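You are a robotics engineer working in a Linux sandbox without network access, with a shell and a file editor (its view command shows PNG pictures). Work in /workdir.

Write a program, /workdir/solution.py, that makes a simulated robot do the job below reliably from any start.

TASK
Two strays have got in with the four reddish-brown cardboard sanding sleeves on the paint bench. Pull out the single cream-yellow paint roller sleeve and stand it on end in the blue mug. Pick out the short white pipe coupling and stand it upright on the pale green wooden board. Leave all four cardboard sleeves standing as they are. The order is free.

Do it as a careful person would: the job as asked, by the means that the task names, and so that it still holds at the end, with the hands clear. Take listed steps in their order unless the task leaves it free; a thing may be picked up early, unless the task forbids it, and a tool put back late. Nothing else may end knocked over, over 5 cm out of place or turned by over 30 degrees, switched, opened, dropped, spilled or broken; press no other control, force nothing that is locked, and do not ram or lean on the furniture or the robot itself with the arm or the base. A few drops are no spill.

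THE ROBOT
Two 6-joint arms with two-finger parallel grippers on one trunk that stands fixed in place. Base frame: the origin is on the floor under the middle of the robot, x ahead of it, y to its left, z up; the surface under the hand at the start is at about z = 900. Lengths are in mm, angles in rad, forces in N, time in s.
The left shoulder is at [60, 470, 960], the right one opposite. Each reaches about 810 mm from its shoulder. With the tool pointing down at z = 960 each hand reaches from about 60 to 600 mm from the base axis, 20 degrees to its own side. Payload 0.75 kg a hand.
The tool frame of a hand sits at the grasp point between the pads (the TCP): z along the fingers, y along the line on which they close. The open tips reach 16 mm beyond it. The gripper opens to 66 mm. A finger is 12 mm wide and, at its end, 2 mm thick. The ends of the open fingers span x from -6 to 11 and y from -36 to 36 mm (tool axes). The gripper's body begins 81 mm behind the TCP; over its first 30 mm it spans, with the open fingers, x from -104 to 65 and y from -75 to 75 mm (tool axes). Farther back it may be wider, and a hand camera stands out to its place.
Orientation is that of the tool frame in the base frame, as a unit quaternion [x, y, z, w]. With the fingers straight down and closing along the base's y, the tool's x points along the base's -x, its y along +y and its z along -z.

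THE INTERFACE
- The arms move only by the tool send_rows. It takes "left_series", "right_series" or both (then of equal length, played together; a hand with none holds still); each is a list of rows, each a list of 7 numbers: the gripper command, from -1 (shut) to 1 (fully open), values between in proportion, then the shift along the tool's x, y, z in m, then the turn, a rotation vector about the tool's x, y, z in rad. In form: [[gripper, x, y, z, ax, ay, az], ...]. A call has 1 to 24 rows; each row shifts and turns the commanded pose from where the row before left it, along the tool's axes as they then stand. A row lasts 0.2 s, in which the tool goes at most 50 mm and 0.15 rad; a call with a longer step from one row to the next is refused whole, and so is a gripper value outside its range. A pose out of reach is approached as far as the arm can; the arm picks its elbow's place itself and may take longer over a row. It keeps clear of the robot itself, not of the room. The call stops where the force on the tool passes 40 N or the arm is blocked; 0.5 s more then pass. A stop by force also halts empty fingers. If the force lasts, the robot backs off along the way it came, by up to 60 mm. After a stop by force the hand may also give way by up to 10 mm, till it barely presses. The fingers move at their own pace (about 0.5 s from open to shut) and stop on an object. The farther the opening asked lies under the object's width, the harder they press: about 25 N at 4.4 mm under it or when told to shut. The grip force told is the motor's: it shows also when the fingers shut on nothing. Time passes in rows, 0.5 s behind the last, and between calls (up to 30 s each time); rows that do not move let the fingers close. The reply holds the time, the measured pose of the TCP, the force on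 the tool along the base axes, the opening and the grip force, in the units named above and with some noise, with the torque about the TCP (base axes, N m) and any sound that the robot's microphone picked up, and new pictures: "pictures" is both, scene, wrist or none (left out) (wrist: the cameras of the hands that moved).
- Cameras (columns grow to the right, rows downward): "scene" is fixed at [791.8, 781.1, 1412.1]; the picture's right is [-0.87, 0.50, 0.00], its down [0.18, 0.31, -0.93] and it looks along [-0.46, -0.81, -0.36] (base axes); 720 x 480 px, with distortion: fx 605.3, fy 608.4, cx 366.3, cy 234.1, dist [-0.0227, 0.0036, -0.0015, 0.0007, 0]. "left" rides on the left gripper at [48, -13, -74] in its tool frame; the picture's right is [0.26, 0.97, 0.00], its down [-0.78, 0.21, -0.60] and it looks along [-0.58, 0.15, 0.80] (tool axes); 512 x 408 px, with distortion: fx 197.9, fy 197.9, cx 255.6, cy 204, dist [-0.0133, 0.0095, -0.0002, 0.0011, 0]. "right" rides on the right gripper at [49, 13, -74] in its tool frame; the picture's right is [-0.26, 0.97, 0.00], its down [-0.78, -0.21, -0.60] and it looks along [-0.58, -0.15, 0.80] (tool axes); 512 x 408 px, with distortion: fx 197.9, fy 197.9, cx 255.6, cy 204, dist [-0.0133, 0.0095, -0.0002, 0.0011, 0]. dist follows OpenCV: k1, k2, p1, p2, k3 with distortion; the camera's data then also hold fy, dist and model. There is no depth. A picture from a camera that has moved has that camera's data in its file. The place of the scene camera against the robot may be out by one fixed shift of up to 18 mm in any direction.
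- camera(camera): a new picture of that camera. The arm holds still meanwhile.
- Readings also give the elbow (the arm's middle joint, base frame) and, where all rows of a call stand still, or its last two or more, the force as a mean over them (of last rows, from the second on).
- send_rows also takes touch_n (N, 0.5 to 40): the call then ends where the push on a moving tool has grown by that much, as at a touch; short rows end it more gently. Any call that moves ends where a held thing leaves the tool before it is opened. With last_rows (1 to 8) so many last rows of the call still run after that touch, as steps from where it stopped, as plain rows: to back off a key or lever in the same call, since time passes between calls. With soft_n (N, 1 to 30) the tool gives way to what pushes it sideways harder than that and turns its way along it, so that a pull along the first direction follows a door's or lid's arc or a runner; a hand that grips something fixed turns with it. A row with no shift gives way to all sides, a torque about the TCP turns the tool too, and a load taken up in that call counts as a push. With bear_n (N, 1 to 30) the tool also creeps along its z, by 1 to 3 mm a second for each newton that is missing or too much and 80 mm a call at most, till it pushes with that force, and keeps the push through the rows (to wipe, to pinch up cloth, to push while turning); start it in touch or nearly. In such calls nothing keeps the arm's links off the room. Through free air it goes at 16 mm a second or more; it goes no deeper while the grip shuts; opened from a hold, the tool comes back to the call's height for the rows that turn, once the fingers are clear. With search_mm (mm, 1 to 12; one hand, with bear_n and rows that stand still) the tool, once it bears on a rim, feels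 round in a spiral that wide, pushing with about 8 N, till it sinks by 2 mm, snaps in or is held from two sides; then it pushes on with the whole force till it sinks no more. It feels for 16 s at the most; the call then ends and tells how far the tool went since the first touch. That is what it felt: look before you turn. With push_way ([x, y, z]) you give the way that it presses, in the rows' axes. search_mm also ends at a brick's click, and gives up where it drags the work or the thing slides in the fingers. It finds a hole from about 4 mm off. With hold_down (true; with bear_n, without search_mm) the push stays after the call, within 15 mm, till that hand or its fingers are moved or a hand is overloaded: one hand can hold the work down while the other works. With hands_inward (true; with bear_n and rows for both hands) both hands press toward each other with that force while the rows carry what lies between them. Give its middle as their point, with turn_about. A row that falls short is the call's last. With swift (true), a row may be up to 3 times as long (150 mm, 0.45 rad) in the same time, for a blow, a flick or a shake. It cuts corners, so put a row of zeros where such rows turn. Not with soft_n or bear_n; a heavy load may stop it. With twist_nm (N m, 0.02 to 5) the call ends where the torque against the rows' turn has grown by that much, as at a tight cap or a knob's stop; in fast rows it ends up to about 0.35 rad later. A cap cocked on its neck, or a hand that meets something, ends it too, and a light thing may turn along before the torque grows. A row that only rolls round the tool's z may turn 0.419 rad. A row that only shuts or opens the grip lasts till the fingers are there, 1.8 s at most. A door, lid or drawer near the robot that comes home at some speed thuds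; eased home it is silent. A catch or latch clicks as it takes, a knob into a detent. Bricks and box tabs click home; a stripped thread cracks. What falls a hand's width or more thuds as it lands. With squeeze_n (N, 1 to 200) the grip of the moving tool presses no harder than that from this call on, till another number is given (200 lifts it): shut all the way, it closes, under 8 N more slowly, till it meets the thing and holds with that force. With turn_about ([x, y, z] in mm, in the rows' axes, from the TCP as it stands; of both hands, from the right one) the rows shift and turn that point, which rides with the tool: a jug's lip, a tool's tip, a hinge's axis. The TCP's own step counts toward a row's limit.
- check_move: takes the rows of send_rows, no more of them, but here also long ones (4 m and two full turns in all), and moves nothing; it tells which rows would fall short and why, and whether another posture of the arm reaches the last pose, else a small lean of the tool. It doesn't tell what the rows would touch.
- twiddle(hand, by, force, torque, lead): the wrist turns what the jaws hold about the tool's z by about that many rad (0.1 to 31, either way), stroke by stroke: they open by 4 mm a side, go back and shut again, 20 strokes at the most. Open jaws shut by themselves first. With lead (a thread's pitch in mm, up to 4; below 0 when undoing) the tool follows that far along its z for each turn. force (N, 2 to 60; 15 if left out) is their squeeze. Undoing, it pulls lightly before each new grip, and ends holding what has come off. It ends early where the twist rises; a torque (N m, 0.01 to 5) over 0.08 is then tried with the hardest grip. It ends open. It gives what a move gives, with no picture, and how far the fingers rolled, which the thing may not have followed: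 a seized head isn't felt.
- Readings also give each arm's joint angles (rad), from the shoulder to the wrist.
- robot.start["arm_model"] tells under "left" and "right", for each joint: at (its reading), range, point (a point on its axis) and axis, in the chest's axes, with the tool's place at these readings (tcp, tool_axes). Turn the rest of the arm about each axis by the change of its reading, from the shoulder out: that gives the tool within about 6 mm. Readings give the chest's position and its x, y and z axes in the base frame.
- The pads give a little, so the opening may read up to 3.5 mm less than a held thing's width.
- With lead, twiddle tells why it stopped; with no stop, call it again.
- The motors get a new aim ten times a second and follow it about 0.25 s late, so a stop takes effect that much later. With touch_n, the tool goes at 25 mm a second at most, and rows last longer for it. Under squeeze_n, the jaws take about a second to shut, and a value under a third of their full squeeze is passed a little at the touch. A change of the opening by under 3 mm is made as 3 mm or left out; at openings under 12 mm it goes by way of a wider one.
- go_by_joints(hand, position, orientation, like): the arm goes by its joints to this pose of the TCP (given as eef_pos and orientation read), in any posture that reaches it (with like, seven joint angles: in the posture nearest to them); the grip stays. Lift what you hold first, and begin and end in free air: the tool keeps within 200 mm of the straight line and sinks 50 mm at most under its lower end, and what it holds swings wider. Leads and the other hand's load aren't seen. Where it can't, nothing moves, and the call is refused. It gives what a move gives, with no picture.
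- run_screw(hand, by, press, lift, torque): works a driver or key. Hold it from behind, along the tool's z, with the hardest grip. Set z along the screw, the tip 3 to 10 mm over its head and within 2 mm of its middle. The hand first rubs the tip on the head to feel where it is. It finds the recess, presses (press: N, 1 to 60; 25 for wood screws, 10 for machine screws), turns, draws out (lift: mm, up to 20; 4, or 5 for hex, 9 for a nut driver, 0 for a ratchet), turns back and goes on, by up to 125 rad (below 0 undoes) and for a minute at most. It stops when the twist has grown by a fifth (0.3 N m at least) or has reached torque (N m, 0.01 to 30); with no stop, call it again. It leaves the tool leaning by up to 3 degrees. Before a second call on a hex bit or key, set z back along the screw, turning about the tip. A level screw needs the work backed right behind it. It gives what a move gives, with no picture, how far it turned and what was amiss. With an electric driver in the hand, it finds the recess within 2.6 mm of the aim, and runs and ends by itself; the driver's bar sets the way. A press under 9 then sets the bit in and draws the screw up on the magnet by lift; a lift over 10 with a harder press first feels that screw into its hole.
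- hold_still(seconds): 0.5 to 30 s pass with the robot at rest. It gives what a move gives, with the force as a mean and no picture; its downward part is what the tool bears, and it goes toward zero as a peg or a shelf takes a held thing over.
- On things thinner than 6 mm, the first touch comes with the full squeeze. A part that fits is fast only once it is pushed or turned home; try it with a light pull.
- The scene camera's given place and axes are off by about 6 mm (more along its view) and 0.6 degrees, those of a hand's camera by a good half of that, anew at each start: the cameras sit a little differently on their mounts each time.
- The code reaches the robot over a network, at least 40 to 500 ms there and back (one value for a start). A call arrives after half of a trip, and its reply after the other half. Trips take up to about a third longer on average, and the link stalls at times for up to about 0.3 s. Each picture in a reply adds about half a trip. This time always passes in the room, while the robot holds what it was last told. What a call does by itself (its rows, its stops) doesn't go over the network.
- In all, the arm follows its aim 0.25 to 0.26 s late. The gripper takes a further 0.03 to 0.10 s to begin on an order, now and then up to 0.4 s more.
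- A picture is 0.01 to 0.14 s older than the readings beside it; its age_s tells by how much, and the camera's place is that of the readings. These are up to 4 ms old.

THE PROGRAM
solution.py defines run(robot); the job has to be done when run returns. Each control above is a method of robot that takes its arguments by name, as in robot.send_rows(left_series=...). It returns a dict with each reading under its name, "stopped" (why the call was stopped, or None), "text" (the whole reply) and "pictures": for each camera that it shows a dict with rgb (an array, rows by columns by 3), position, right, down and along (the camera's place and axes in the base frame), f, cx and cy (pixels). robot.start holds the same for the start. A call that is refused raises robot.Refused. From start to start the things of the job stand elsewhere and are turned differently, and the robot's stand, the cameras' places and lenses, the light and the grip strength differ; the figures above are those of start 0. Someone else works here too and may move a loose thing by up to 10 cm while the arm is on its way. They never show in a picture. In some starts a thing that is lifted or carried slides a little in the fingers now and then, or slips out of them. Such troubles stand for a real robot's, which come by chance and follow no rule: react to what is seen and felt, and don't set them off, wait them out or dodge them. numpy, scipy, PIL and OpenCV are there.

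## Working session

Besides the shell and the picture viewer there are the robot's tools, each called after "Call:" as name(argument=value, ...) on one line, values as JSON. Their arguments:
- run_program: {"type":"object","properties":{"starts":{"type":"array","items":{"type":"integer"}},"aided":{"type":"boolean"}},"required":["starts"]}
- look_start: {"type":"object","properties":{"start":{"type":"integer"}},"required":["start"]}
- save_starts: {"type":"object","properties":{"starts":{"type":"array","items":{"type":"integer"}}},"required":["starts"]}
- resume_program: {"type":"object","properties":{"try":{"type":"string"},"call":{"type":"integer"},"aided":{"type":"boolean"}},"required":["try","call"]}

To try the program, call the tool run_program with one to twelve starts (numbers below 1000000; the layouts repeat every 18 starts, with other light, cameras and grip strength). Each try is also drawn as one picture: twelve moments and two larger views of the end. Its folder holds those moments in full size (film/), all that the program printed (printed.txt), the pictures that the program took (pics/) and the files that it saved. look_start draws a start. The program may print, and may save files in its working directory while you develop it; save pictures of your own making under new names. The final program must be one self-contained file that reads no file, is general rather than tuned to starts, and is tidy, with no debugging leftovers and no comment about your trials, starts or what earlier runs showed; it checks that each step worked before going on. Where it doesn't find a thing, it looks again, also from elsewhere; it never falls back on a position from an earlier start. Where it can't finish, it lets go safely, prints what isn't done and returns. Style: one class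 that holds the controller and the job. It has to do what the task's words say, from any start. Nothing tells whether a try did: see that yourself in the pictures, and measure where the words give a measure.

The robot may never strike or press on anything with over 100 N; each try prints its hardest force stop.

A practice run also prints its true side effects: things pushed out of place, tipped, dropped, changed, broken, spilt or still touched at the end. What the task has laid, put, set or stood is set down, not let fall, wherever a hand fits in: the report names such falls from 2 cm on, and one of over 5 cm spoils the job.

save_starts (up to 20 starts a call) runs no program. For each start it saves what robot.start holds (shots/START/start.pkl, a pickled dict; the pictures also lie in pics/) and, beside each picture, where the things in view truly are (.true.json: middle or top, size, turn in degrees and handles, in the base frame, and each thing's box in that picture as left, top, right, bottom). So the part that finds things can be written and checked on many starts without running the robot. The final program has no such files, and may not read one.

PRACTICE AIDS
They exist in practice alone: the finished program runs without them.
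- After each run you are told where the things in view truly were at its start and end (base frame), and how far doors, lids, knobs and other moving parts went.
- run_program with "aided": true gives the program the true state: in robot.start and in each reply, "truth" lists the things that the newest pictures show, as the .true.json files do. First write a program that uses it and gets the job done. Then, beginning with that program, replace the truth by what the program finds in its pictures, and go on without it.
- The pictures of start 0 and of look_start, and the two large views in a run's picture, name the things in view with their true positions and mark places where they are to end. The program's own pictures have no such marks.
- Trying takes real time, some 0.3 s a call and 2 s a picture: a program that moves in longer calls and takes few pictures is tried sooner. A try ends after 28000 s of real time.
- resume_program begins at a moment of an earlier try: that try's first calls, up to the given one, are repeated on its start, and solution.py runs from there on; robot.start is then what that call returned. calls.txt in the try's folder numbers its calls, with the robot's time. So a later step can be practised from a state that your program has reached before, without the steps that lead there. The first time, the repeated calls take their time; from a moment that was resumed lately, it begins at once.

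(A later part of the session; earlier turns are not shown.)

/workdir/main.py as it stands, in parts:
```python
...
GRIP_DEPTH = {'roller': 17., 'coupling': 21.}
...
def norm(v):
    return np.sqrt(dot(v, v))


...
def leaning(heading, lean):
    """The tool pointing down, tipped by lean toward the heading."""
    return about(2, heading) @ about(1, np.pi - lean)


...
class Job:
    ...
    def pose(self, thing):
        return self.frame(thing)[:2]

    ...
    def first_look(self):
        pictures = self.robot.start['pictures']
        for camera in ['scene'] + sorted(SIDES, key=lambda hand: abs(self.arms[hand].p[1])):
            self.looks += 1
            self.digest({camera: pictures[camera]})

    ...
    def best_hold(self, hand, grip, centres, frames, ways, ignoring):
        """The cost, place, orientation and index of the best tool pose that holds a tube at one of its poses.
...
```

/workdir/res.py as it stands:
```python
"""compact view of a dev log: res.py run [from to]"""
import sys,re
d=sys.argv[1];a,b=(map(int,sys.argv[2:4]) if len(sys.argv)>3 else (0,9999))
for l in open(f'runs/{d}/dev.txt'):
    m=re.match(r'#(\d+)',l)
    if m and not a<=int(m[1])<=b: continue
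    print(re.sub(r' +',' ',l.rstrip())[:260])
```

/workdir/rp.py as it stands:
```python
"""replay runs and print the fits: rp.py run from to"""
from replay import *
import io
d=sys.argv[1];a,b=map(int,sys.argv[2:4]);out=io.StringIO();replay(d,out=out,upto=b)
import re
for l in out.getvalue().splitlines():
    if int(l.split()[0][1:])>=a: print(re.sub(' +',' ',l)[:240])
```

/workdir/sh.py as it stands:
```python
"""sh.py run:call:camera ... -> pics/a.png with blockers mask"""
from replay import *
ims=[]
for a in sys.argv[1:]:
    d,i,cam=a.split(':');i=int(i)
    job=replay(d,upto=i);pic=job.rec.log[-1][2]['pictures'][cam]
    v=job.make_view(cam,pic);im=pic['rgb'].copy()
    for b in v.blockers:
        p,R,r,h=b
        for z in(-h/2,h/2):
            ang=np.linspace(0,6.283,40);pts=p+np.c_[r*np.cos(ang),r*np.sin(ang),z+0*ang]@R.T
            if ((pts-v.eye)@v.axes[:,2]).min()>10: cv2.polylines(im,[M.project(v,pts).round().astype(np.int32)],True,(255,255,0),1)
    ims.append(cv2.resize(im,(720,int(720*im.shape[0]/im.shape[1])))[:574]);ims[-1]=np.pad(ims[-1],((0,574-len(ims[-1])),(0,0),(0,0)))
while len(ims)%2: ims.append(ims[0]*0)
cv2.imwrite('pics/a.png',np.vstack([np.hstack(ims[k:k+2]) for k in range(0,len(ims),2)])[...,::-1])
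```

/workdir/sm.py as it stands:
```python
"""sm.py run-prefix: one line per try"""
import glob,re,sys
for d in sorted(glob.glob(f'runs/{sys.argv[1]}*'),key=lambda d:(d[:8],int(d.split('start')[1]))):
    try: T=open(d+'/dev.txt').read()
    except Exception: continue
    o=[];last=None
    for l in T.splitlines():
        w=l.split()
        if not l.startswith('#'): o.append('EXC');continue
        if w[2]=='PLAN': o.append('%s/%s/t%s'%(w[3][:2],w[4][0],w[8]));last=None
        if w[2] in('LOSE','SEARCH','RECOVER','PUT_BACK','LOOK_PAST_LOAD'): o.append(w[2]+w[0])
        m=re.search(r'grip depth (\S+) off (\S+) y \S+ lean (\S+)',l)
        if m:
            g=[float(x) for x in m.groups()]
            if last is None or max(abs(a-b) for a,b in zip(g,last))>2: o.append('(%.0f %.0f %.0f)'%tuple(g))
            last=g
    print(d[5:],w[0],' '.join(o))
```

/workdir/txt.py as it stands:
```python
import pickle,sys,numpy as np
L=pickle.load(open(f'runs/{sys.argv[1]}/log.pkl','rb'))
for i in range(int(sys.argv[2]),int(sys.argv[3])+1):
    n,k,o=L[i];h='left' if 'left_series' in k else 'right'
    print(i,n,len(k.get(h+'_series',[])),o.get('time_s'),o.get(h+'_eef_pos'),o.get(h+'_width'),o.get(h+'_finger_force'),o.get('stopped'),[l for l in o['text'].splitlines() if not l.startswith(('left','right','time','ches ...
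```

Call:
run_program(starts=[18,19,20,22,23,24,25,26,27,28,29,30], aided=true)

```text
start 18: the program ran to its end; ended at 328 s after 185 calls; force stops 0; side effects: mug was pushed out of place; picture: runs/010_start18/film.png
truly, at the start (base frame, mm): small roller sleeve middle [451.0, -154.0, 950.0], turned 0.0 degrees; mug middle [430.0, -276.0, 947.0], turned 56.0 degrees; drain coupling middle [429.0, -76.0, 922.0], turned 144.0 degrees; old painted drawer front middle [342.0, 140.0, 909.0], turned 89.0 degrees; sanding sleeve middle [576.0, -175.0, 950.0], turned -124.0 degrees; sanding sleeve middle [590.0, -96.0, 950.0], turned 180.0 degrees; sanding sleeve middle [727.0, -140.0, 950.0], turned 26.0 degrees; sanding sleeve middle [730.0, -50.0, 950.0], turned -59.0 degrees; primed drawer front middle [398.0, 454.0, 909.0], turned -88.0 degrees; sanding pad middle [398.0, -420.0, 914.0], turned -80.0 degrees; open paint can middle [638.0, 434.0, 937.0], turned -90.0 degrees; paint brush middle [559.0, 249.0, 908.0], turned 88.0 degrees
truly, at the end (base frame, mm): small roller sleeve middle [401.0, -158.0, 957.0], turned -71.0 degrees; mug middle [412.0, -148.0, 947.0], turned 39.0 degrees; drain coupling middle [346.0, 145.0, 940.0], turned 160.0 degrees; old painted drawer front middle [342.0, 140.0, 909.0], turned 89.0 degrees; sanding sleeve middle [576.0, -175.0, 950.0], turned -124.0 degrees; sanding sleeve middle [590.0, -96.0, 950.0], turned 180.0 degrees; sanding sleeve middle [727.0, -140.0, 950.0], turned 26.0 degrees; sanding sleeve middle [730.0, -50.0, 950.0], turned -59.0 degrees; sanding pad middle [398.0, -420.0, 914.0], turned -80.0 degrees; primed drawer front middle [398.0, 454.0, 909.0], turned -88.0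 degrees; paint brush middle [559.0, 249.0, 908.0], turned 88.0 degrees; open paint can middle [638.0, 434.0, 937.0], turned -90.0 degrees
truly, parts that move: finishing drawer slides from 0 (shut) to 340 (open) mm: 0 at the start, 0 to 0 on the way, 0 at the end
Trouble: the roller is nowhere to be seen.
Trouble: the roller is nowhere to be seen.

start 19: the program ran to its end; ended at 139 s after 78 calls; force stops 0; side effects: none; picture: runs/010_start19/film.png
truly, at the start (base frame, mm): small roller sleeve middle [584.0, -164.0, 950.0], turned -110.0 degrees; mug middle [532.0, -287.0, 947.0], turned 31.0 degrees; drain coupling middle [562.0, -40.0, 922.0], turned 78.0 degrees; old painted drawer front middle [476.0, 204.0, 909.0], turned -97.0 degrees; sanding sleeve middle [797.0, -210.0, 950.0], turned 20.0 degrees; sanding sleeve middle [735.0, 19.0, 950.0], turned -165.0 degrees; sanding sleeve middle [846.0, -44.0, 950.0], turned -168.0 degrees; sanding sleeve middle [849.0, 144.0, 950.0], turned 31.0 degrees; primed drawer front middle [575.0, 550.0, 909.0], turned -88.0 degrees; sanding pad middle [498.0, -470.0, 914.0], turned -80.0 degrees
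truly, at the end (base frame, mm): small roller sleeve middle [514.0, -296.0, 957.0], turned -125.0 degrees; mug middle [530.0, -288.0, 947.0], turned 30.0 degrees; drain coupling middle [476.0, 207.0, 940.0], turned 77.0 degrees; old painted drawer front middle [476.0, 204.0, 909.0], turned -97.0 degrees; sanding sleeve middle [797.0, -210.0, 950.0], turned 20.0 degrees; sanding sleeve middle [735.0, 19.0, 950.0], turned -165.0 degrees; sanding sleeve middle [846.0, -44.0, 950.0], turned -168.0 degrees; sanding sleeve middle [849.0, 144.0, 950.0], turned 31.0 degrees; sanding pad middle [498.0, -470.0, 914.0], turned -80.0 degrees; primed drawer front middle [575.0, 550.0, 909.0], turned -88.0 degrees
truly, parts that move: finishing drawer slides from 0 (shut) to 340 (open) mm: 0 at the start, 0 to 0 on the way, 0 at the end

start 20: the program ran to its end; ended at 119 s after 80 calls; force stops 0; side effects: none; picture: runs/010_start20/film.png
truly, at the start (base frame, mm): small roller sleeve middle [417.0, -17.0, 950.0], turned -76.0 degrees; mug middle [424.0, -143.0, 947.0], turned 152.0 degrees; drain coupling middle [571.0, 70.0, 922.0], turned 168.0 degrees; old painted drawer front middle [401.0, 288.0, 909.0], turned 100.0 degrees; sanding sleeve middle [583.0, -64.0, 950.0], turned -97.0 degrees; sanding sleeve middle [652.0, 50.0, 950.0], turned 180.0 degrees; sanding sleeve middle [741.0, 10.0, 950.0], turned -118.0 degrees; sanding sleeve middle [691.0, 193.0, 950.0], turned -112.0 degrees; sanding pad middle [398.0, -420.0, 914.0], turned -80.0 degrees
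truly, at the end (base frame, mm): small roller sleeve middle [441.0, -153.0, 957.0], turned -89.0 degrees; mug middle [424.0, -143.0, 947.0], turned 153.0 degrees; drain coupling middle [403.0, 289.0, 940.0], turned 162.0 degrees; old painted drawer front middle [401.0, 288.0, 909.0], turned 100.0 degrees; sanding sleeve middle [583.0, -64.0, 950.0], turned -97.0 degrees; sanding sleeve middle [652.0, 50.0, 950.0], turned 180.0 degrees; sanding sleeve middle [741.0, 10.0, 950.0], turned -118.0 degrees; sanding sleeve middle [691.0, 193.0, 950.0], turned -112.0 degrees; sanding pad middle [398.0, -420.0, 914.0], turned -80.0 degrees; primed drawer front middle [460.0, 600.0, 909.0], turned -88.0 degrees; paint brush middle [621.0, 395.0, 908.0], turned 88.0 degrees
truly, parts that move: finishing drawer slides from 0 (shut) to 340 (open) mm: 0 at the start, 0 to 0 on the way, 0 at the end; water spray bottle trigger turns from 0 (shut) to 20 (open) degrees: -0 at the start, -0 to -0 on the way, -0 at the end; masking drawer slides from 0 (shut) to 340 (open) mm: 0 at the start, 0 to 0 on the way, 0 at the end

start 22: the program ran to its end; ended at 129 s after 63 calls; force stops 0; side effects: none; picture: runs/010_start22/film.png
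truly, at the start (base frame, mm): small roller sleeve middle [447.0, -125.0, 950.0], turned 142.0 degrees; mug middle [395.0, -248.0, 947.0], turned -91.0 degrees; drain coupling middle [439.0, 94.0, 922.0], turned 86.0 degrees; old painted drawer front middle [380.0, 239.0, 909.0], turned -170.0 degrees; sanding sleeve middle [564.0, -166.0, 950.0], turned -169.0 degrees; sanding sleeve middle [623.0, 13.0, 950.0], turned -23.0 degrees; sanding sleeve middle [719.0, -61.0, 950.0], turned 26.0 degrees; sanding sleeve middle [671.0, 108.0, 950.0], turned -38.0 degrees; primed drawer front middle [398.0, 505.0, 909.0], turned -88.0 degrees; paint brush middle [559.0, 300.0, 908.0], turned 88.0 degrees; open paint can middle [638.0, 485.0, 937.0], turned -90.0 degrees
truly, at the end (base frame, mm): small roller sleeve middle [394.0, -233.0, 957.0], turned 112.0 degrees; mug middle [393.0, -249.0, 947.0], turned -92.0 degrees; drain coupling middle [381.0, 238.0, 940.0], turned 102.0 degrees; old painted drawer front middle [380.0, 239.0, 909.0], turned -170.0 degrees; sanding sleeve middle [564.0, -166.0, 950.0], turned -169.0 degrees; sanding sleeve middle [623.0, 13.0, 950.0], turned -23.0 degrees; sanding sleeve middle [719.0, -61.0, 950.0], turned 26.0 degrees; sanding sleeve middle [671.0, 108.0, 950.0], turned -38.0 degrees; sanding pad middle [398.0, -470.0, 914.0], turned -80.0 degrees; primed drawer front middle [398.0, 505.0, 909.0], turned -88.0 degrees; paint brush middle [559.0, 300.0, 908.0], turned 88.0 degrees; open paint can middle [638.0, 485.0, 937.0], turned -90.0 degrees
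truly, parts that move: finishing drawer slides from 0 (shut) to 340 (open) mm: 0 at the start, 0 to 0 on the way, 0 at the end; masking drawer slides from 0 (shut) to 340 (open) mm: 0 at the start, 0 to 0 on the way, 0 at the end

start 23: the program ran to its end; ended at 164 s after 91 calls; force stops 0; side effects: none; picture: runs/010_start23/film.png
truly, at the start (base frame, mm): small roller sleeve middle [442.0, -74.0, 950.0], turned -68.0 degrees; mug middle [412.0, -210.0, 947.0], turned -103.0 degrees; drain coupling middle [395.0, 28.0, 922.0], turned -169.0 degrees; old painted drawer front middle [393.0, 280.0, 909.0], turned -2.0 degrees; sanding sleeve middle [561.0, -57.0, 950.0], turned 110.0 degrees; sanding sleeve middle [561.0, 41.0, 950.0], turned 45.0 degrees; sanding sleeve middle [661.0, -22.0, 950.0], turned 177.0 degrees; sanding sleeve middle [683.0, 157.0, 950.0], turned 126.0 degrees; sanding pad middle [398.0, -420.0, 914.0], turned -80.0 degrees
truly, at the end (base frame, mm): small roller sleeve middle [414.0, -193.0, 957.0], turned -148.0 degrees; mug middle [412.0, -210.0, 947.0], turned -103.0 degrees; drain coupling middle [395.0, 280.0, 940.0], turned -156.0 degrees; old painted drawer front middle [393.0, 280.0, 909.0], turned -2.0 degrees; sanding sleeve middle [561.0, -57.0, 950.0], turned 110.0 degrees; sanding sleeve middle [561.0, 41.0, 950.0], turned 45.0 degrees; sanding sleeve middle [661.0, -22.0, 950.0], turned 177.0 degrees; sanding sleeve middle [683.0, 157.0, 950.0], turned 126.0 degrees; sanding pad middle [398.0, -420.0, 914.0], turned -80.0 degrees; primed drawer front middle [398.0, 559.0, 909.0], turned -88.0 degrees; paint brush middle [559.0, 354.0, 908.0], turned 88.0 degrees
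truly, parts that move: finishing drawer slides from 0 (shut) to 340 (open) mm: 0 at the start, 0 to 0 on the way, 0 at the end

start 24: the program ran to its end; ended at 145 s after 90 calls; force stops 0; side effects: none; picture: runs/010_start24/film.png
truly, at the start (base frame, mm): small roller sleeve middle [449.0, -130.0, 950.0], turned -172.0 degrees; mug middle [418.0, -276.0, 947.0], turned -139.0 degrees; drain coupling middle [420.0, 77.0, 922.0], turned -49.0 degrees; old painted drawer front middle [439.0, 230.0, 909.0], turned -1.0 degrees; sanding sleeve middle [633.0, -132.0, 950.0], turned 64.0 degrees; sanding sleeve middle [640.0, -47.0, 950.0], turned 180.0 degrees; sanding sleeve middle [720.0, -107.0, 950.0], turned 180.0 degrees; sanding sleeve middle [744.0, 94.0, 950.0], turned 174.0 degrees; primed drawer front middle [448.0, 503.0, 909.0], turned -88.0 degrees; sanding pad middle [448.0, -470.0, 914.0], turned -80.0 degrees
truly, at the end (base frame, mm): small roller sleeve middle [432.0, -266.0, 957.0], turned 172.0 degrees; mug middle [418.0, -276.0, 947.0], turned -139.0 degrees; drain coupling middle [440.0, 231.0, 940.0], turned -34.0 degrees; old painted drawer front middle [439.0, 230.0, 909.0], turned -1.0 degrees; sanding sleeve middle [633.0, -132.0, 950.0], turned 64.0 degrees; sanding sleeve middle [640.0, -47.0, 950.0], turned 180.0 degrees; sanding sleeve middle [720.0, -107.0, 950.0], turned 180.0 degrees; sanding sleeve middle [744.0, 94.0, 950.0], turned 174.0 degrees; sanding pad middle [448.0, -470.0, 914.0], turned -80.0 degrees; primed drawer front middle [448.0, 503.0, 909.0], turned -88.0 degrees; paint brush middle [609.0, 298.0, 908.0], turned 88.0 degrees
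truly, parts that move: finishing drawer slides from 0 (shut) to 340 (open) mm: 0 at the start, 0 to 0 on the way, 0 at the end; masking drawer slides from 0 (shut) to 340 (open) mm: 0 at the start, 0 to 0 on the way, 0 at the end

start 25: the program ran to its end; ended at 128 s after 84 calls; force stops 0; side effects: none; picture: runs/010_start25/film.png
truly, at the start (base frame, mm): small roller sleeve middle [631.0, -145.0, 950.0], turned 27.0 degrees; mug middle [560.0, -354.0, 947.0], turned -70.0 degrees; drain coupling middle [667.0, 49.0, 922.0], turned 121.0 degrees; old painted drawer front middle [529.0, 218.0, 909.0], turned 174.0 degrees; sanding sleeve middle [732.0, -138.0, 950.0], turned -13.0 degrees; sanding sleeve middle [717.0, -43.0, 950.0], turned -134.0 degrees; sanding sleeve middle [870.0, -75.0, 950.0], turned -119.0 degrees; sanding sleeve middle [768.0, 93.0, 950.0], turned 13.0 degrees; primed drawer front middle [556.0, 500.0, 909.0], turned -88.0 degrees; grout sponge middle [478.0, 780.0, 916.0]
truly, at the end (base frame, mm): small roller sleeve middle [552.0, -336.0, 957.0], turned 12.0 degrees; mug middle [558.0, -354.0, 947.0], turned -71.0 degrees; drain coupling middle [529.0, 218.0, 940.0], turned -179.0 degrees; old painted drawer front middle [529.0, 218.0, 909.0], turned 174.0 degrees; sanding sleeve middle [732.0, -138.0, 950.0], turned -13.0 degrees; sanding sleeve middle [717.0, -43.0, 950.0], turned -134.0 degrees; sanding sleeve middle [870.0, -75.0, 950.0], turned -119.0 degrees; sanding sleeve middle [768.0, 93.0, 950.0], turned 13.0 degrees; sanding pad middle [498.0, -520.0, 914.0], turned -80.0 degrees; primed drawer front middle [556.0, 500.0, 909.0], turned -88.0 degrees
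truly, parts that move: finishing drawer slides from 0 (shut) to 340 (open) mm: 0 at the start, 0 to 0 on the way, 0 at the end; water spray bottle trigger turns from 0 (shut) to 20 (open) degrees: -0 at the start, -0 to -0 on the way, -0 at the end; masking drawer slides from 0 (shut) to 340 (open) mm: 0 at the start, 0 to 0 on the way, 0 at the end

start 26: the program ran to its end; ended at 132 s after 88 calls; force stops 0; side effects: none; picture: runs/010_start26/film.png
truly, at the start (base frame, mm): small roller sleeve middle [409.0, -13.0, 950.0], turned 169.0 degrees; mug middle [490.0, -144.0, 947.0], turned 179.0 degrees; drain coupling middle [522.0, 82.0, 922.0], turned -144.0 degrees; old painted drawer front middle [423.0, 255.0, 909.0], turned 11.0 degrees; sanding sleeve middle [639.0, -31.0, 950.0], turned -92.0 degrees; sanding sleeve middle [650.0, 50.0, 950.0], turned 180.0 degrees; sanding sleeve middle [744.0, 16.0, 950.0], turned 80.0 degrees; sanding sleeve middle [680.0, 215.0, 950.0], turned -69.0 degrees; sanding pad middle [398.0, -420.0, 914.0], turned -80.0 degrees
truly, at the end (base frame, mm): small roller sleeve middle [508.0, -142.0, 957.0], turned 137.0 degrees; mug middle [490.0, -144.0, 947.0], turned 178.0 degrees; drain coupling middle [427.0, 255.0, 940.0], turned -129.0 degrees; old painted drawer front middle [423.0, 255.0, 909.0], turned 10.0 degrees; sanding sleeve middle [639.0, -31.0, 950.0], turned -92.0 degrees; sanding sleeve middle [650.0, 50.0, 950.0], turned 180.0 degrees; sanding sleeve middle [744.0, 16.0, 950.0], turned 80.0 degrees; sanding sleeve middle [680.0, 215.0, 950.0], turned -69.0 degrees; sanding pad middle [398.0, -420.0, 914.0], turned -80.0 degrees; primed drawer front middle [458.0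, 600.0, 909.0], turned -88.0 degrees; paint brush middle [619.0, 395.0, 908.0], turned 88.0 degrees
truly, parts that move: finishing drawer slides from 0 (shut) to 340 (open) mm: 0 at the start, 0 to 0 on the way, 0 at the end; water spray bottle trigger turns from 0 (shut) to 20 (open) degrees: -0 at the start, -0 to -0 on the way, -0 at the end; masking drawer slides from 0 (shut) to 340 (open) mm: 0 at the start, 0 to 0 on the way, 0 at the end

start 27: the program ran to its end; ended at 118 s after 82 calls; force stops 0; side effects: none; picture: runs/010_start27/film.png
truly, at the start (base frame, mm): small roller sleeve middle [537.0, -91.0, 950.0], turned 148.0 degrees; mug middle [541.0, -191.0, 947.0], turned -171.0 degrees; drain coupling middle [519.0, 68.0, 922.0], turned 16.0 degrees; old painted drawer front middle [510.0, 255.0, 909.0], turned -180.0 degrees; sanding sleeve middle [655.0, -91.0, 950.0], turned 4.0 degrees; sanding sleeve middle [657.0, -10.0, 950.0], turned -176.0 degrees; sanding sleeve middle [770.0, -65.0, 950.0], turned 180.0 degrees; sanding sleeve middle [845.0, 43.0, 950.0], turned 4.0 degrees; primed drawer front middle [498.0, 545.0, 909.0], turned -88.0 degrees
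truly, at the end (base frame, mm): small roller sleeve middle [557.0, -189.0, 957.0], turned 134.0 degrees; mug middle [541.0, -191.0, 947.0], turned -170.0 degrees; drain coupling middle [512.0, 256.0, 940.0], turned 29.0 degrees; old painted drawer front middle [510.0, 255.0, 909.0], turned 180.0 degrees; sanding sleeve middle [655.0, -91.0, 950.0], turned 4.0 degrees; sanding sleeve middle [657.0, -10.0, 950.0], turned -176.0 degrees; sanding sleeve middle [770.0, -65.0, 950.0], turned 180.0 degrees; sanding sleeve middle [845.0, 43.0, 950.0], turned 4.0 degrees; sanding pad middle [498.0, -420.0, 914.0], turned -80.0 degrees; primed drawer front middle [498.0, 545.0, 909.0], turned -88.0 degrees
truly, parts that move: finishing drawer slides from 0 (shut) to 340 (open) mm: 0 at the start, 0 to 0 on the way, 0 at the end

start 28: the program ran to its end; ended at 154 s after 106 calls; force stops 0; side effects: none; picture: runs/010_start28/film.png
truly, at the start (base frame, mm): small roller sleeve middle [455.0, 22.0, 950.0], turned 10.0 degrees; mug middle [448.0, -110.0, 947.0], turned -149.0 degrees; drain coupling middle [474.0, 115.0, 922.0], turned 12.0 degrees; old painted drawer front middle [434.0, 354.0, 909.0], turned 178.0 degrees; sanding sleeve middle [625.0, -11.0, 950.0], turned -130.0 degrees; sanding sleeve middle [640.0, 81.0, 950.0], turned 180.0 degrees; sanding sleeve middle [720.0, 21.0, 950.0], turned 180.0 degrees; sanding sleeve middle [811.0, 136.0, 950.0], turned -57.0 degrees; sanding pad middle [448.0, -420.0, 914.0], turned -80.0 degrees
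truly, at the end (base frame, mm): small roller sleeve middle [462.0, -102.0, 957.0], turned -20.0 degrees; mug middle [447.0, -110.0, 947.0], turned -149.0 degrees; drain coupling middle [437.0, 355.0, 940.0], turned 24.0 degrees; old painted drawer front middle [434.0, 354.0, 909.0], turned 178.0 degrees; sanding sleeve middle [625.0, -11.0, 950.0], turned -130.0 degrees; sanding sleeve middle [640.0, 81.0, 950.0], turned 180.0 degrees; sanding sleeve middle [720.0, 21.0, 950.0], turned 180.0 degrees; sanding sleeve middle [811.0, 136.0, 950.0], turned -57.0 degrees; sanding pad middle [448.0, -420.0, 914.0], turned -80.0 degrees; primed drawer front middle [448.0, 631.0, 909.0], turned -88.0 degrees; paint brush middle [609.0, 426.0, 908.0], turned 88.0 degrees
truly, parts that move: finishing drawer slides from 0 (shut) to 340 (open) mm: 0 at the start, 0 to 0 on the way, 0 at the end; masking drawer slides from 0 (shut) to 340 (open) mm: 0 at the start, 0 to 0 on the way, 0 at the end
Trouble: the coupling is not in the fingers.

start 29: the program ran to its end; ended at 107 s after 69 calls; force stops 0; side effects: none; picture: runs/010_start29/film.png
truly, at the start (base frame, mm): small roller sleeve middle [452.0, -85.0, 950.0], turned 42.0 degrees; mug middle [476.0, -291.0, 947.0], turned -61.0 degrees; drain coupling middle [453.0, 67.0, 922.0], turned -106.0 degrees; old painted drawer front middle [474.0, 260.0, 909.0], turned 180.0 degrees; sanding sleeve middle [608.0, -141.0, 950.0], turned -139.0 degrees; sanding sleeve middle [616.0, -4.0, 950.0], turned 34.0 degrees; sanding sleeve middle [737.0, -45.0, 950.0], turned 136.0 degrees; sanding sleeve middle [702.0, 177.0, 950.0], turned -179.0 degrees; primed drawer front middle [462.0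, 550.0, 909.0], turned -88.0 degrees; paint brush middle [623.0, 345.0, 908.0], turned 88.0 degrees
truly, at the end (base frame, mm): small roller sleeve middle [468.0, -275.0, 957.0], turned 31.0 degrees; mug middle [476.0, -291.0, 947.0], turned -61.0 degrees; drain coupling middle [474.0, 260.0, 940.0], turned -91.0 degrees; old painted drawer front middle [474.0, 260.0, 909.0], turned 180.0 degrees; sanding sleeve middle [608.0, -141.0, 950.0], turned -139.0 degrees; sanding sleeve middle [616.0, -4.0, 950.0], turned 34.0 degrees; sanding sleeve middle [737.0, -45.0, 950.0], turned 136.0 degrees; sanding sleeve middle [702.0, 177.0, 950.0], turned -179.0 degrees; sanding pad middle [498.0, -470.0, 914.0], turned -80.0 degrees; primed drawer front middle [462.0, 550.0, 909.0], turned -88.0 degrees; paint brush middle [623.0, 345.0, 908.0], turned 88.0 degrees
truly, parts that move: finishing drawer slides from 0 (shut) to 340 (open) mm: 0 at the start, 0 to 0 on the way, 0 at the end; masking drawer slides from 0 (shut) to 340 (open) mm: 0 at the start, 0 to 0 on the way, 0 at the end

start 30: the program ran to its end; ended at 977 s after 543 calls; force stops 0; side effects: mug tipped; mug was pushed out of place; mug is still touched; roller is still touched; mug was dropped, not set down; picture: runs/010_start30/film.png
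truly, at the start (base frame, mm): small roller sleeve middle [371.0, -12.0, 950.0], turned 170.0 degrees; mug middle [464.0, -107.0, 947.0], turned -7.0 degrees; drain coupling middle [338.0, 174.0, 922.0], turned 128.0 degrees; old painted drawer front middle [410.0, 350.0, 909.0], turned -180.0 degrees; sanding sleeve middle [571.0, -20.0, 950.0], turned 3.0 degrees; sanding sleeve middle [590.0, 90.0, 950.0], turned 180.0 degrees; sanding sleeve middle [685.0, 41.0, 950.0], turned 100.0 degrees; sanding sleeve middle [689.0, 179.0, 950.0], turned -32.0 degrees; subway tile middle [505.0, -653.0, 939.0], turned -92.0 degrees; subway tile middle [507.0, -654.0, 931.0], turned -88.0 degrees; sanding pad middle [398.0, -220.0, 914.0], turned -80.0 degrees; subway tile middle [504.0, -655.0, 923.0], turned -88.0 degrees; subway tile middle [508.0, -654.0, 915.0], turned -90.0 degrees; subway tile middle [602.0, -656.0, 939.0], turned -91.0 degrees; subway tile middle [604.0, -654.0, 931.0], turned -91.0 degrees; subway tile middle [603.0, -655.0, 923.0], turned -89.0 degrees
truly, at the end (base frame, mm): mug middle [244.0, -168.0, 809.0], turned -53.0 degrees; drain coupling middle [338.0, 174.0, 922.0], turned 128.0 degrees; old painted drawer front middle [410.0, 350.0, 909.0], turned -180.0 degrees; sanding sleeve middle [571.0, -20.0, 950.0], turned 3.0 degrees; sanding sleeve middle [590.0, 90.0, 950.0], turned 180.0 degrees; sanding sleeve middle [685.0, 41.0, 950.0], turned 100.0 degrees; sanding sleeve middle [689.0, 179.0, 950.0], turned -32.0 degrees; sanding pad middle [398.0, -220.0, 914.0], turned -80.0 degrees; primed drawer front middle [398.0, 640.0, 909.0], turned -88.0 degrees; paint brush middle [559.0, 435.0, 908.0], turned 88.0 degrees
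truly, parts that move: finishing drawer slides from 0 (shut) to 340 (open) mm: 0 at the start, 0 to 0 on the way, -0 at the end
Trouble: the roller is nowhere to be seen.
Trouble: the roller is nowhere to be seen.
Trouble: the roller is nowhere to be seen.
Trouble: the roller is nowhere to be seen.
Trouble: the roller is nowhere to be seen.
Trouble: the roller is nowhere to be seen.
Trouble: the roller is nowhere to be seen.
Trouble: the roller is nowhere to be seen.
Trouble: the roller is nowhere to be seen.
Trouble: the roller is nowhere to be seen.
Trouble: the roller is nowhere to be seen.
Trouble: the roller is nowhere to be seen.
Trouble: the roller is nowhere to be seen.
Trouble: the roller is nowhere to be seen.
Trouble: the roller is nowhere to be seen.
Trouble: the roller is nowhere to be seen.
Not done: the roller does not stand at the mug.
Not done: the coupling does not stand at the board.
```

```bash
cd /workdir
python3 sm.py 010 | cut -c1-250; for s in 18 30; do python3 res.py 010_start$s 20 44 | sed 's/| sl 4//; s/| bo[ ?][^|]*| co[ ?][^|]*//' | grep -v '^#[0-9]* [0-9]*s [rls]:' | cut -c1-170; done
```

```text
010_start18 #185 ro/r/t24 (16 -0 24) (12 -1 24) SEARCH#37 RECOVER#83 SEARCH#87 RECOVER#113 SEARCH#117 co/l/t36 (20 -0 36)
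010_start19 #78 ro/r/t30 (18 -0 30) co/l/t48 co/l/t48 (21 0 48)
010_start20 #80 ro/r/t24 (19 0 24) (15 0 23) co/l/t36 (22 -1 36)
010_start22 #63 ro/r/t24 (18 -0 24) co/l/t18 (22 1 18)
010_start23 #91 ro/r/t24 ro/r/t18 (17 -1 18) co/l/t18 (23 0 18) (20 0 19) (15 0 18)
010_start24 #90 ro/r/t24 (18 -0 24) co/l/t18 co/l/t24 (21 0 23)
010_start25 #84 ro/r/t42 (16 -1 42) co/l/t54 (22 1 54)
010_start26 #88 ro/r/t30 ro/r/t30 (18 -0 30) co/l/t24 (21 -1 23)
010_start27 #82 ro/r/t30 (17 -2 30) co/l/t24 (22 -2 24)
010_start28 #106 ro/r/t36 (18 1 36) (14 1 36) co/l/t18 (22 0 18) LOSE#65 RECOVER#65 co/l/t12 (22 -1 12)
010_start29 #69 ro/r/t24 (15 0 23) (8 -0 23) (4 -0 23) co/l/t18 (17 1 18)
010_start30 #543 ro/r/t36 (18 -1 36) SEARCH#40 RECOVER#87 SEARCH#91 RECOVER#117 SEARCH#121 RECOVER#147 SEARCH#151 RECOVER#177 SEARCH#181 RECOVER#208 SEARCH#212 RECOVER#238 SEARCH#242 RECOVER#269 SEARCH#273 RECOVER#299 SEARCH#303 RECOVER#329 SEARCH#33
#20 32s glide r [ 450.3 -151.5 1104.2] err [-0.8 -2.7 3.6] 0.6deg n 1 F [-14.8, -12.9, -11.2] w 54.8
#22 35s glide r [ 418. -286.7 1104.2] err [-1.3 -1.5 0. ] 0.0deg n 1 F [10.1, 6.2, 3.4] w 54.8
#23 36s LOOK mu 419,-287,948 e1,-5,-1 | ro 416,-287,1056 e1,-4,-1 | grip depth 11.5 off -0.6 y 0.1 lean 24.2 roll 0.1 
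#24 38s glide r [ 418.5 -287.5 1108.9] err [ 0.6 -1. -0.8] 0.2deg n 1 F [-11.4, -6.1, -10.6] w 54.8
#25 38s LOOK mu 419,-287,948 e1,-4,-1 | ro 419,-288,1060 e2,-4,-1 | grip depth 10.8 off -0.8 y 0.2 lean 24.1 roll 0.0 
#28 43s glide r [ 418.7 -287.6 1073.7] err [-1.3 -0.4 0.2] 0.5deg n 3 F [11.5, 4.1, 4.0] w 54.8
#29 44s LOOK mu 419,-287,948 e1,-4,-1 | ro 417,-288,1025 e2,-4,-0 | grip depth 10.9 off -0.9 y 0.1 lean 24.2 roll 0.0 
#30 45s glide r [ 418.7 -287.5 1025.5] err [-0.4 0.6 -0.5] 0.2deg n 1 F [2.9, 0.2, 5.8] w 54.8
#31 47s glide r [ 418.7 -287.5 1010.3] err [-1. -0. -1.1] 0.3deg n 1 F [1.1, 3.0, 6.4] w 54.8
#31 47s RELEASE right
#32 48s FINGERS 59.8 59.8 0.1
#33 54s FINGERS 66.0 61.9 0.1
#34 56s glide r [ 415.9 -288.8 1053.7] err [-0.4 -0.4 -4.7] 1.1deg n 1 F [0.5, 1.4, -13.4] w 61.9
#35 58s glide r [ 389.3 -303.8 1127.2] err [ 1.7 -1.5 -0.4] 0.2deg n 1 F [1.9, 1.3, -12.5] w 61.9
#36 59s LOOK mu?419,-287,948 e-27,-21,118 | ro?417,-288,957 e-26,-20,118 
#37 59s LOOK mu?420,-289,948 e-27,-19,118 | ro?417,-288,957 e-26,-20,118 
#37 59s SEARCH roller
#37 59s travel right [ 292.2 -252.8 1130. ]
#39 64s glide r [ 292.2 -252.8 1130. ] err [-0.4 0.8 0.5] 0.6deg n 1 F [-5.0, -4.2, -9.4] w 61.9
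#40 64s LOOK mu?420,-289,948 e-143,38,120 | ro?417,-288,957 e-138,38,124 
#41 64s LOOK mu?420,-290,948 e-143,39,120 | ro?417,-288,957 e-138,38,125 
#41 64s travel right [ 270. -410. 1170.]
#42 68s glide r [ 292.2 -253. 1170. ] err [ 1.2 1. -0.5] 0.3deg n 1 F [-9.0, -9.1, -16.9] w 61.9
#44 72s glide r [ 270. -410. 1170.] err [ 2. 0.3 -2.8] 0.7deg n 1 F [-7.2, -4.7, -16.3] w 61.9
#44 72s travel left [ 254.2 21.2 1130. ]
#20 36s glide r [ 364.2 -20.4 1113.7] err [-2.6 -0.5 2.9] 0.5deg n 1 F [-18.7, -17.6, -14.1] w 56.0
#22 42s glide r [ 448.2 -102.9 1101.7] err [0. 0.5 0.3] 0.5deg n 1 F [14.1, 15.1, 6.9] w 56.0
#23 43s LOOK mu 448,-102,948 e-3,-2,-1 | ro 450,-102,1056 t1.2 e-2,-3,-2 | grip depth 17.9 off 0.4 y -0.6 lean 36.0 roll 0.1 
#24 45s glide r [ 445.6 -104.3 1102.2] err [ 0.7 -0.6 -0.5] 0.2deg n 1 F [13.4, 14.8, 6.6] w 56.0
#25 46s LOOK mu?448,-103,948 e-3,-2,-1 | ro 449,-104,1061 e-2,-2,-3 | grip depth 18.3 off -0.0 y -0.8 lean 36.0 roll 0.2 
#26 46s LOOK mu 448,-103,948 e-3,-2,-1 | ro 449,-103,1060 e-2,-3,-2 | grip depth 18.2 off 0.1 y -0.9 lean 36.1 roll 0.1 
#28 49s glide r [ 445. -104.6 1065.8] err [-0.4 0.5 1.1] 0.1deg n 2 F [13.0, 12.2, 4.1] w 56.0
#29 50s LOOK mu 448,-102,948 e-2,-3,-1 | ro 447,-103,1024 e-2,-3,0 | grip depth 17.9 off 0.1 y -0.8 lean 36.0 roll 0.1 
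#32 55s glide r [ 445. -103.6 1018.1] err [-1. 0.4 0.7] 0.4deg n 3 F [-10.0, -11.9, -4.4] w 56.0
#33 56s glide r [ 445. -103.6 1010.1] err [-1.2 1.1 0.2] 0.3deg n 1 F [0.6, 1.7, 5.7] w 56.0
#33 56s RELEASE right
#34 57s FINGERS 61.0 60.8 0.1
#35 63s FINGERS 66.0 61.1 0.1
#37 66s glide r [ 442.5 -104.7 1052.6] err [-0.4 1. 1.2] 0.3deg n 2 F [3.3, 2.4, -12.0] w 61.1
#38 68s glide r [ 411.3 -136.1 1118.2] err [-1.3 2.6 3.3] 0.6deg n 1 F [2.4, 3.5, -11.4] w 61.1
#39 69s LOOK mu?448,-102,948 e-37,-31,112 | ro?447,-101,957 e-37,-32,112 
#40 69s LOOK mu?449,-104,948 e-39,-29,112 | ro?447,-101,957 e-37,-32,113 
#40 69s SEARCH roller
#40 69s travel right [ 320.1 -129.3 1130. ]
#42 74s glide r [ 320.1 -129.3 1130. ] err [-0.5 -0.2 1.8] 0.4deg n 1 F [1.2, 2.6, 7.3] w 65.9
#43 75s LOOK mu?449,-104,948 e-215,-52,-141 | ro?447,-101,957 e-218,-64,-146 
#44 75s LOOK mu?450,-104,948 e-215,-52,-141 | ro?447,-101,957 e-218,-64,-146 
#44 75s travel right [ 270. -410. 1170.]
```

```bash
cd /workdir && python3 - <<'E'
from t1 import *
s=pickle.load(open('shots/7/start.pkl','rb'));job=M.Job(NS(start=s));job.first_look()
load=job.named['coupling'];p,R=job.pose(load);print(p,[job.pose(t)[0].round() for t in job.things])
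for depth in (21,15,9):
  for hand in ('left',):
    o=[]
    for lean in np.radians(np.arange(42,81,3)):
        axes=M.leaning(0,lean).T;grip=M.PINCH-(22.5-depth)*axes[:,2],axes
        t=job.best_hold(hand,grip,[p],[R],[(0,0),(0,40),(0,90),(15,0)],[load]);o.append('%.0f:%.1f'%(np.degrees(lean),t.cost))
    print(depth,hand,*o)
E
for d in runs/0{08,09,10}_*; do python3 - $d <<'E'
import pickle,sys,numpy as np
L=pickle.load(open(sys.argv[1]+'/log.pkl','rb'));last={};o=[];held=False
for i,(n,k,r) in enumerate(L):
    held=any(10<r.get(h+'_finger_force',0) or r.get(h+'_width',66)<64 for h in('left','right')) if 'left_width' in r else held
    for t in r.get('truth',[]):
        nm=t['name']
        if nm in('small roller sleeve','mug','drain coupling','old painted drawer front') and 'centre' in t:
            c=np.array(t['centre'])
            if nm in last and np.linalg.norm(c-last[nm])>8 and abs(c[2]-last[nm][2])<2 and (nm in('mug','old painted drawer front') or c[2] in(950,922,923)) and not(held and nm[0] in'sd'): o.append('#%d %s %s->%s'%(i,nm[:5],last[nm][:2],c[:2]))
            last[nm]=c
if o: print(sys.argv[1][5:],*o[:4])
E
done
```

```text
[673.9  35.4 922.5] [array([ 561., -360.,  948.]), array([ 638., -163.,  950.]), array([535., 206., 909.]), array([674.,  35., 923.]), array([879., -93., 950.]), array([775.,  78., 950.]), array([ 740., -156.,  950.]), array([724., -59., 950.])]
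21 left 42:inf 45:inf 48:inf 51:inf 54:inf 57:6.0 60:inf 63:5.0 66:inf 69:inf 72:inf 75:inf 78:inf
15 left 42:inf 45:inf 48:inf 51:inf 54:inf 57:3.3 60:6.2 63:2.8 66:4.6 69:inf 72:inf 75:inf 78:inf
9 left 42:inf 45:inf 48:inf 51:inf 54:inf 57:1.7 60:3.3 63:1.7 66:2.4 69:inf 72:inf 75:inf 78:inf
008_start1 #13 small [ 584. -164.]->[ 652. -223.]
008_start2 #6 small [417. -17.]->[403.  10.] #7 small [403.  10.]->[384.  46.]
009_start14 #39 drain [529.  22.]->[470. -11.]
009_start15 #38 drain [502. -49.]->[553. -54.]
010_start18 #38 mug [ 403. -293.]->[ 296. -248.] #52 mug [ 265. -405.]->[ 349. -152.] #57 mug [ 349. -157.]->[ 264. -405.] #92 mug [ 348. -156.]->[300. -37.]
010_start19 #42 drain [562. -40.]->[606.  12.]
010_start23 #6 small [442. -74.]->[391. -94.]
010_start24 #43 drain [420.  77.]->[434. -16.]
010_start26 #6 small [409. -13.]->[361.  23.] #7 small [361.  23.]->[341.  38.]
```

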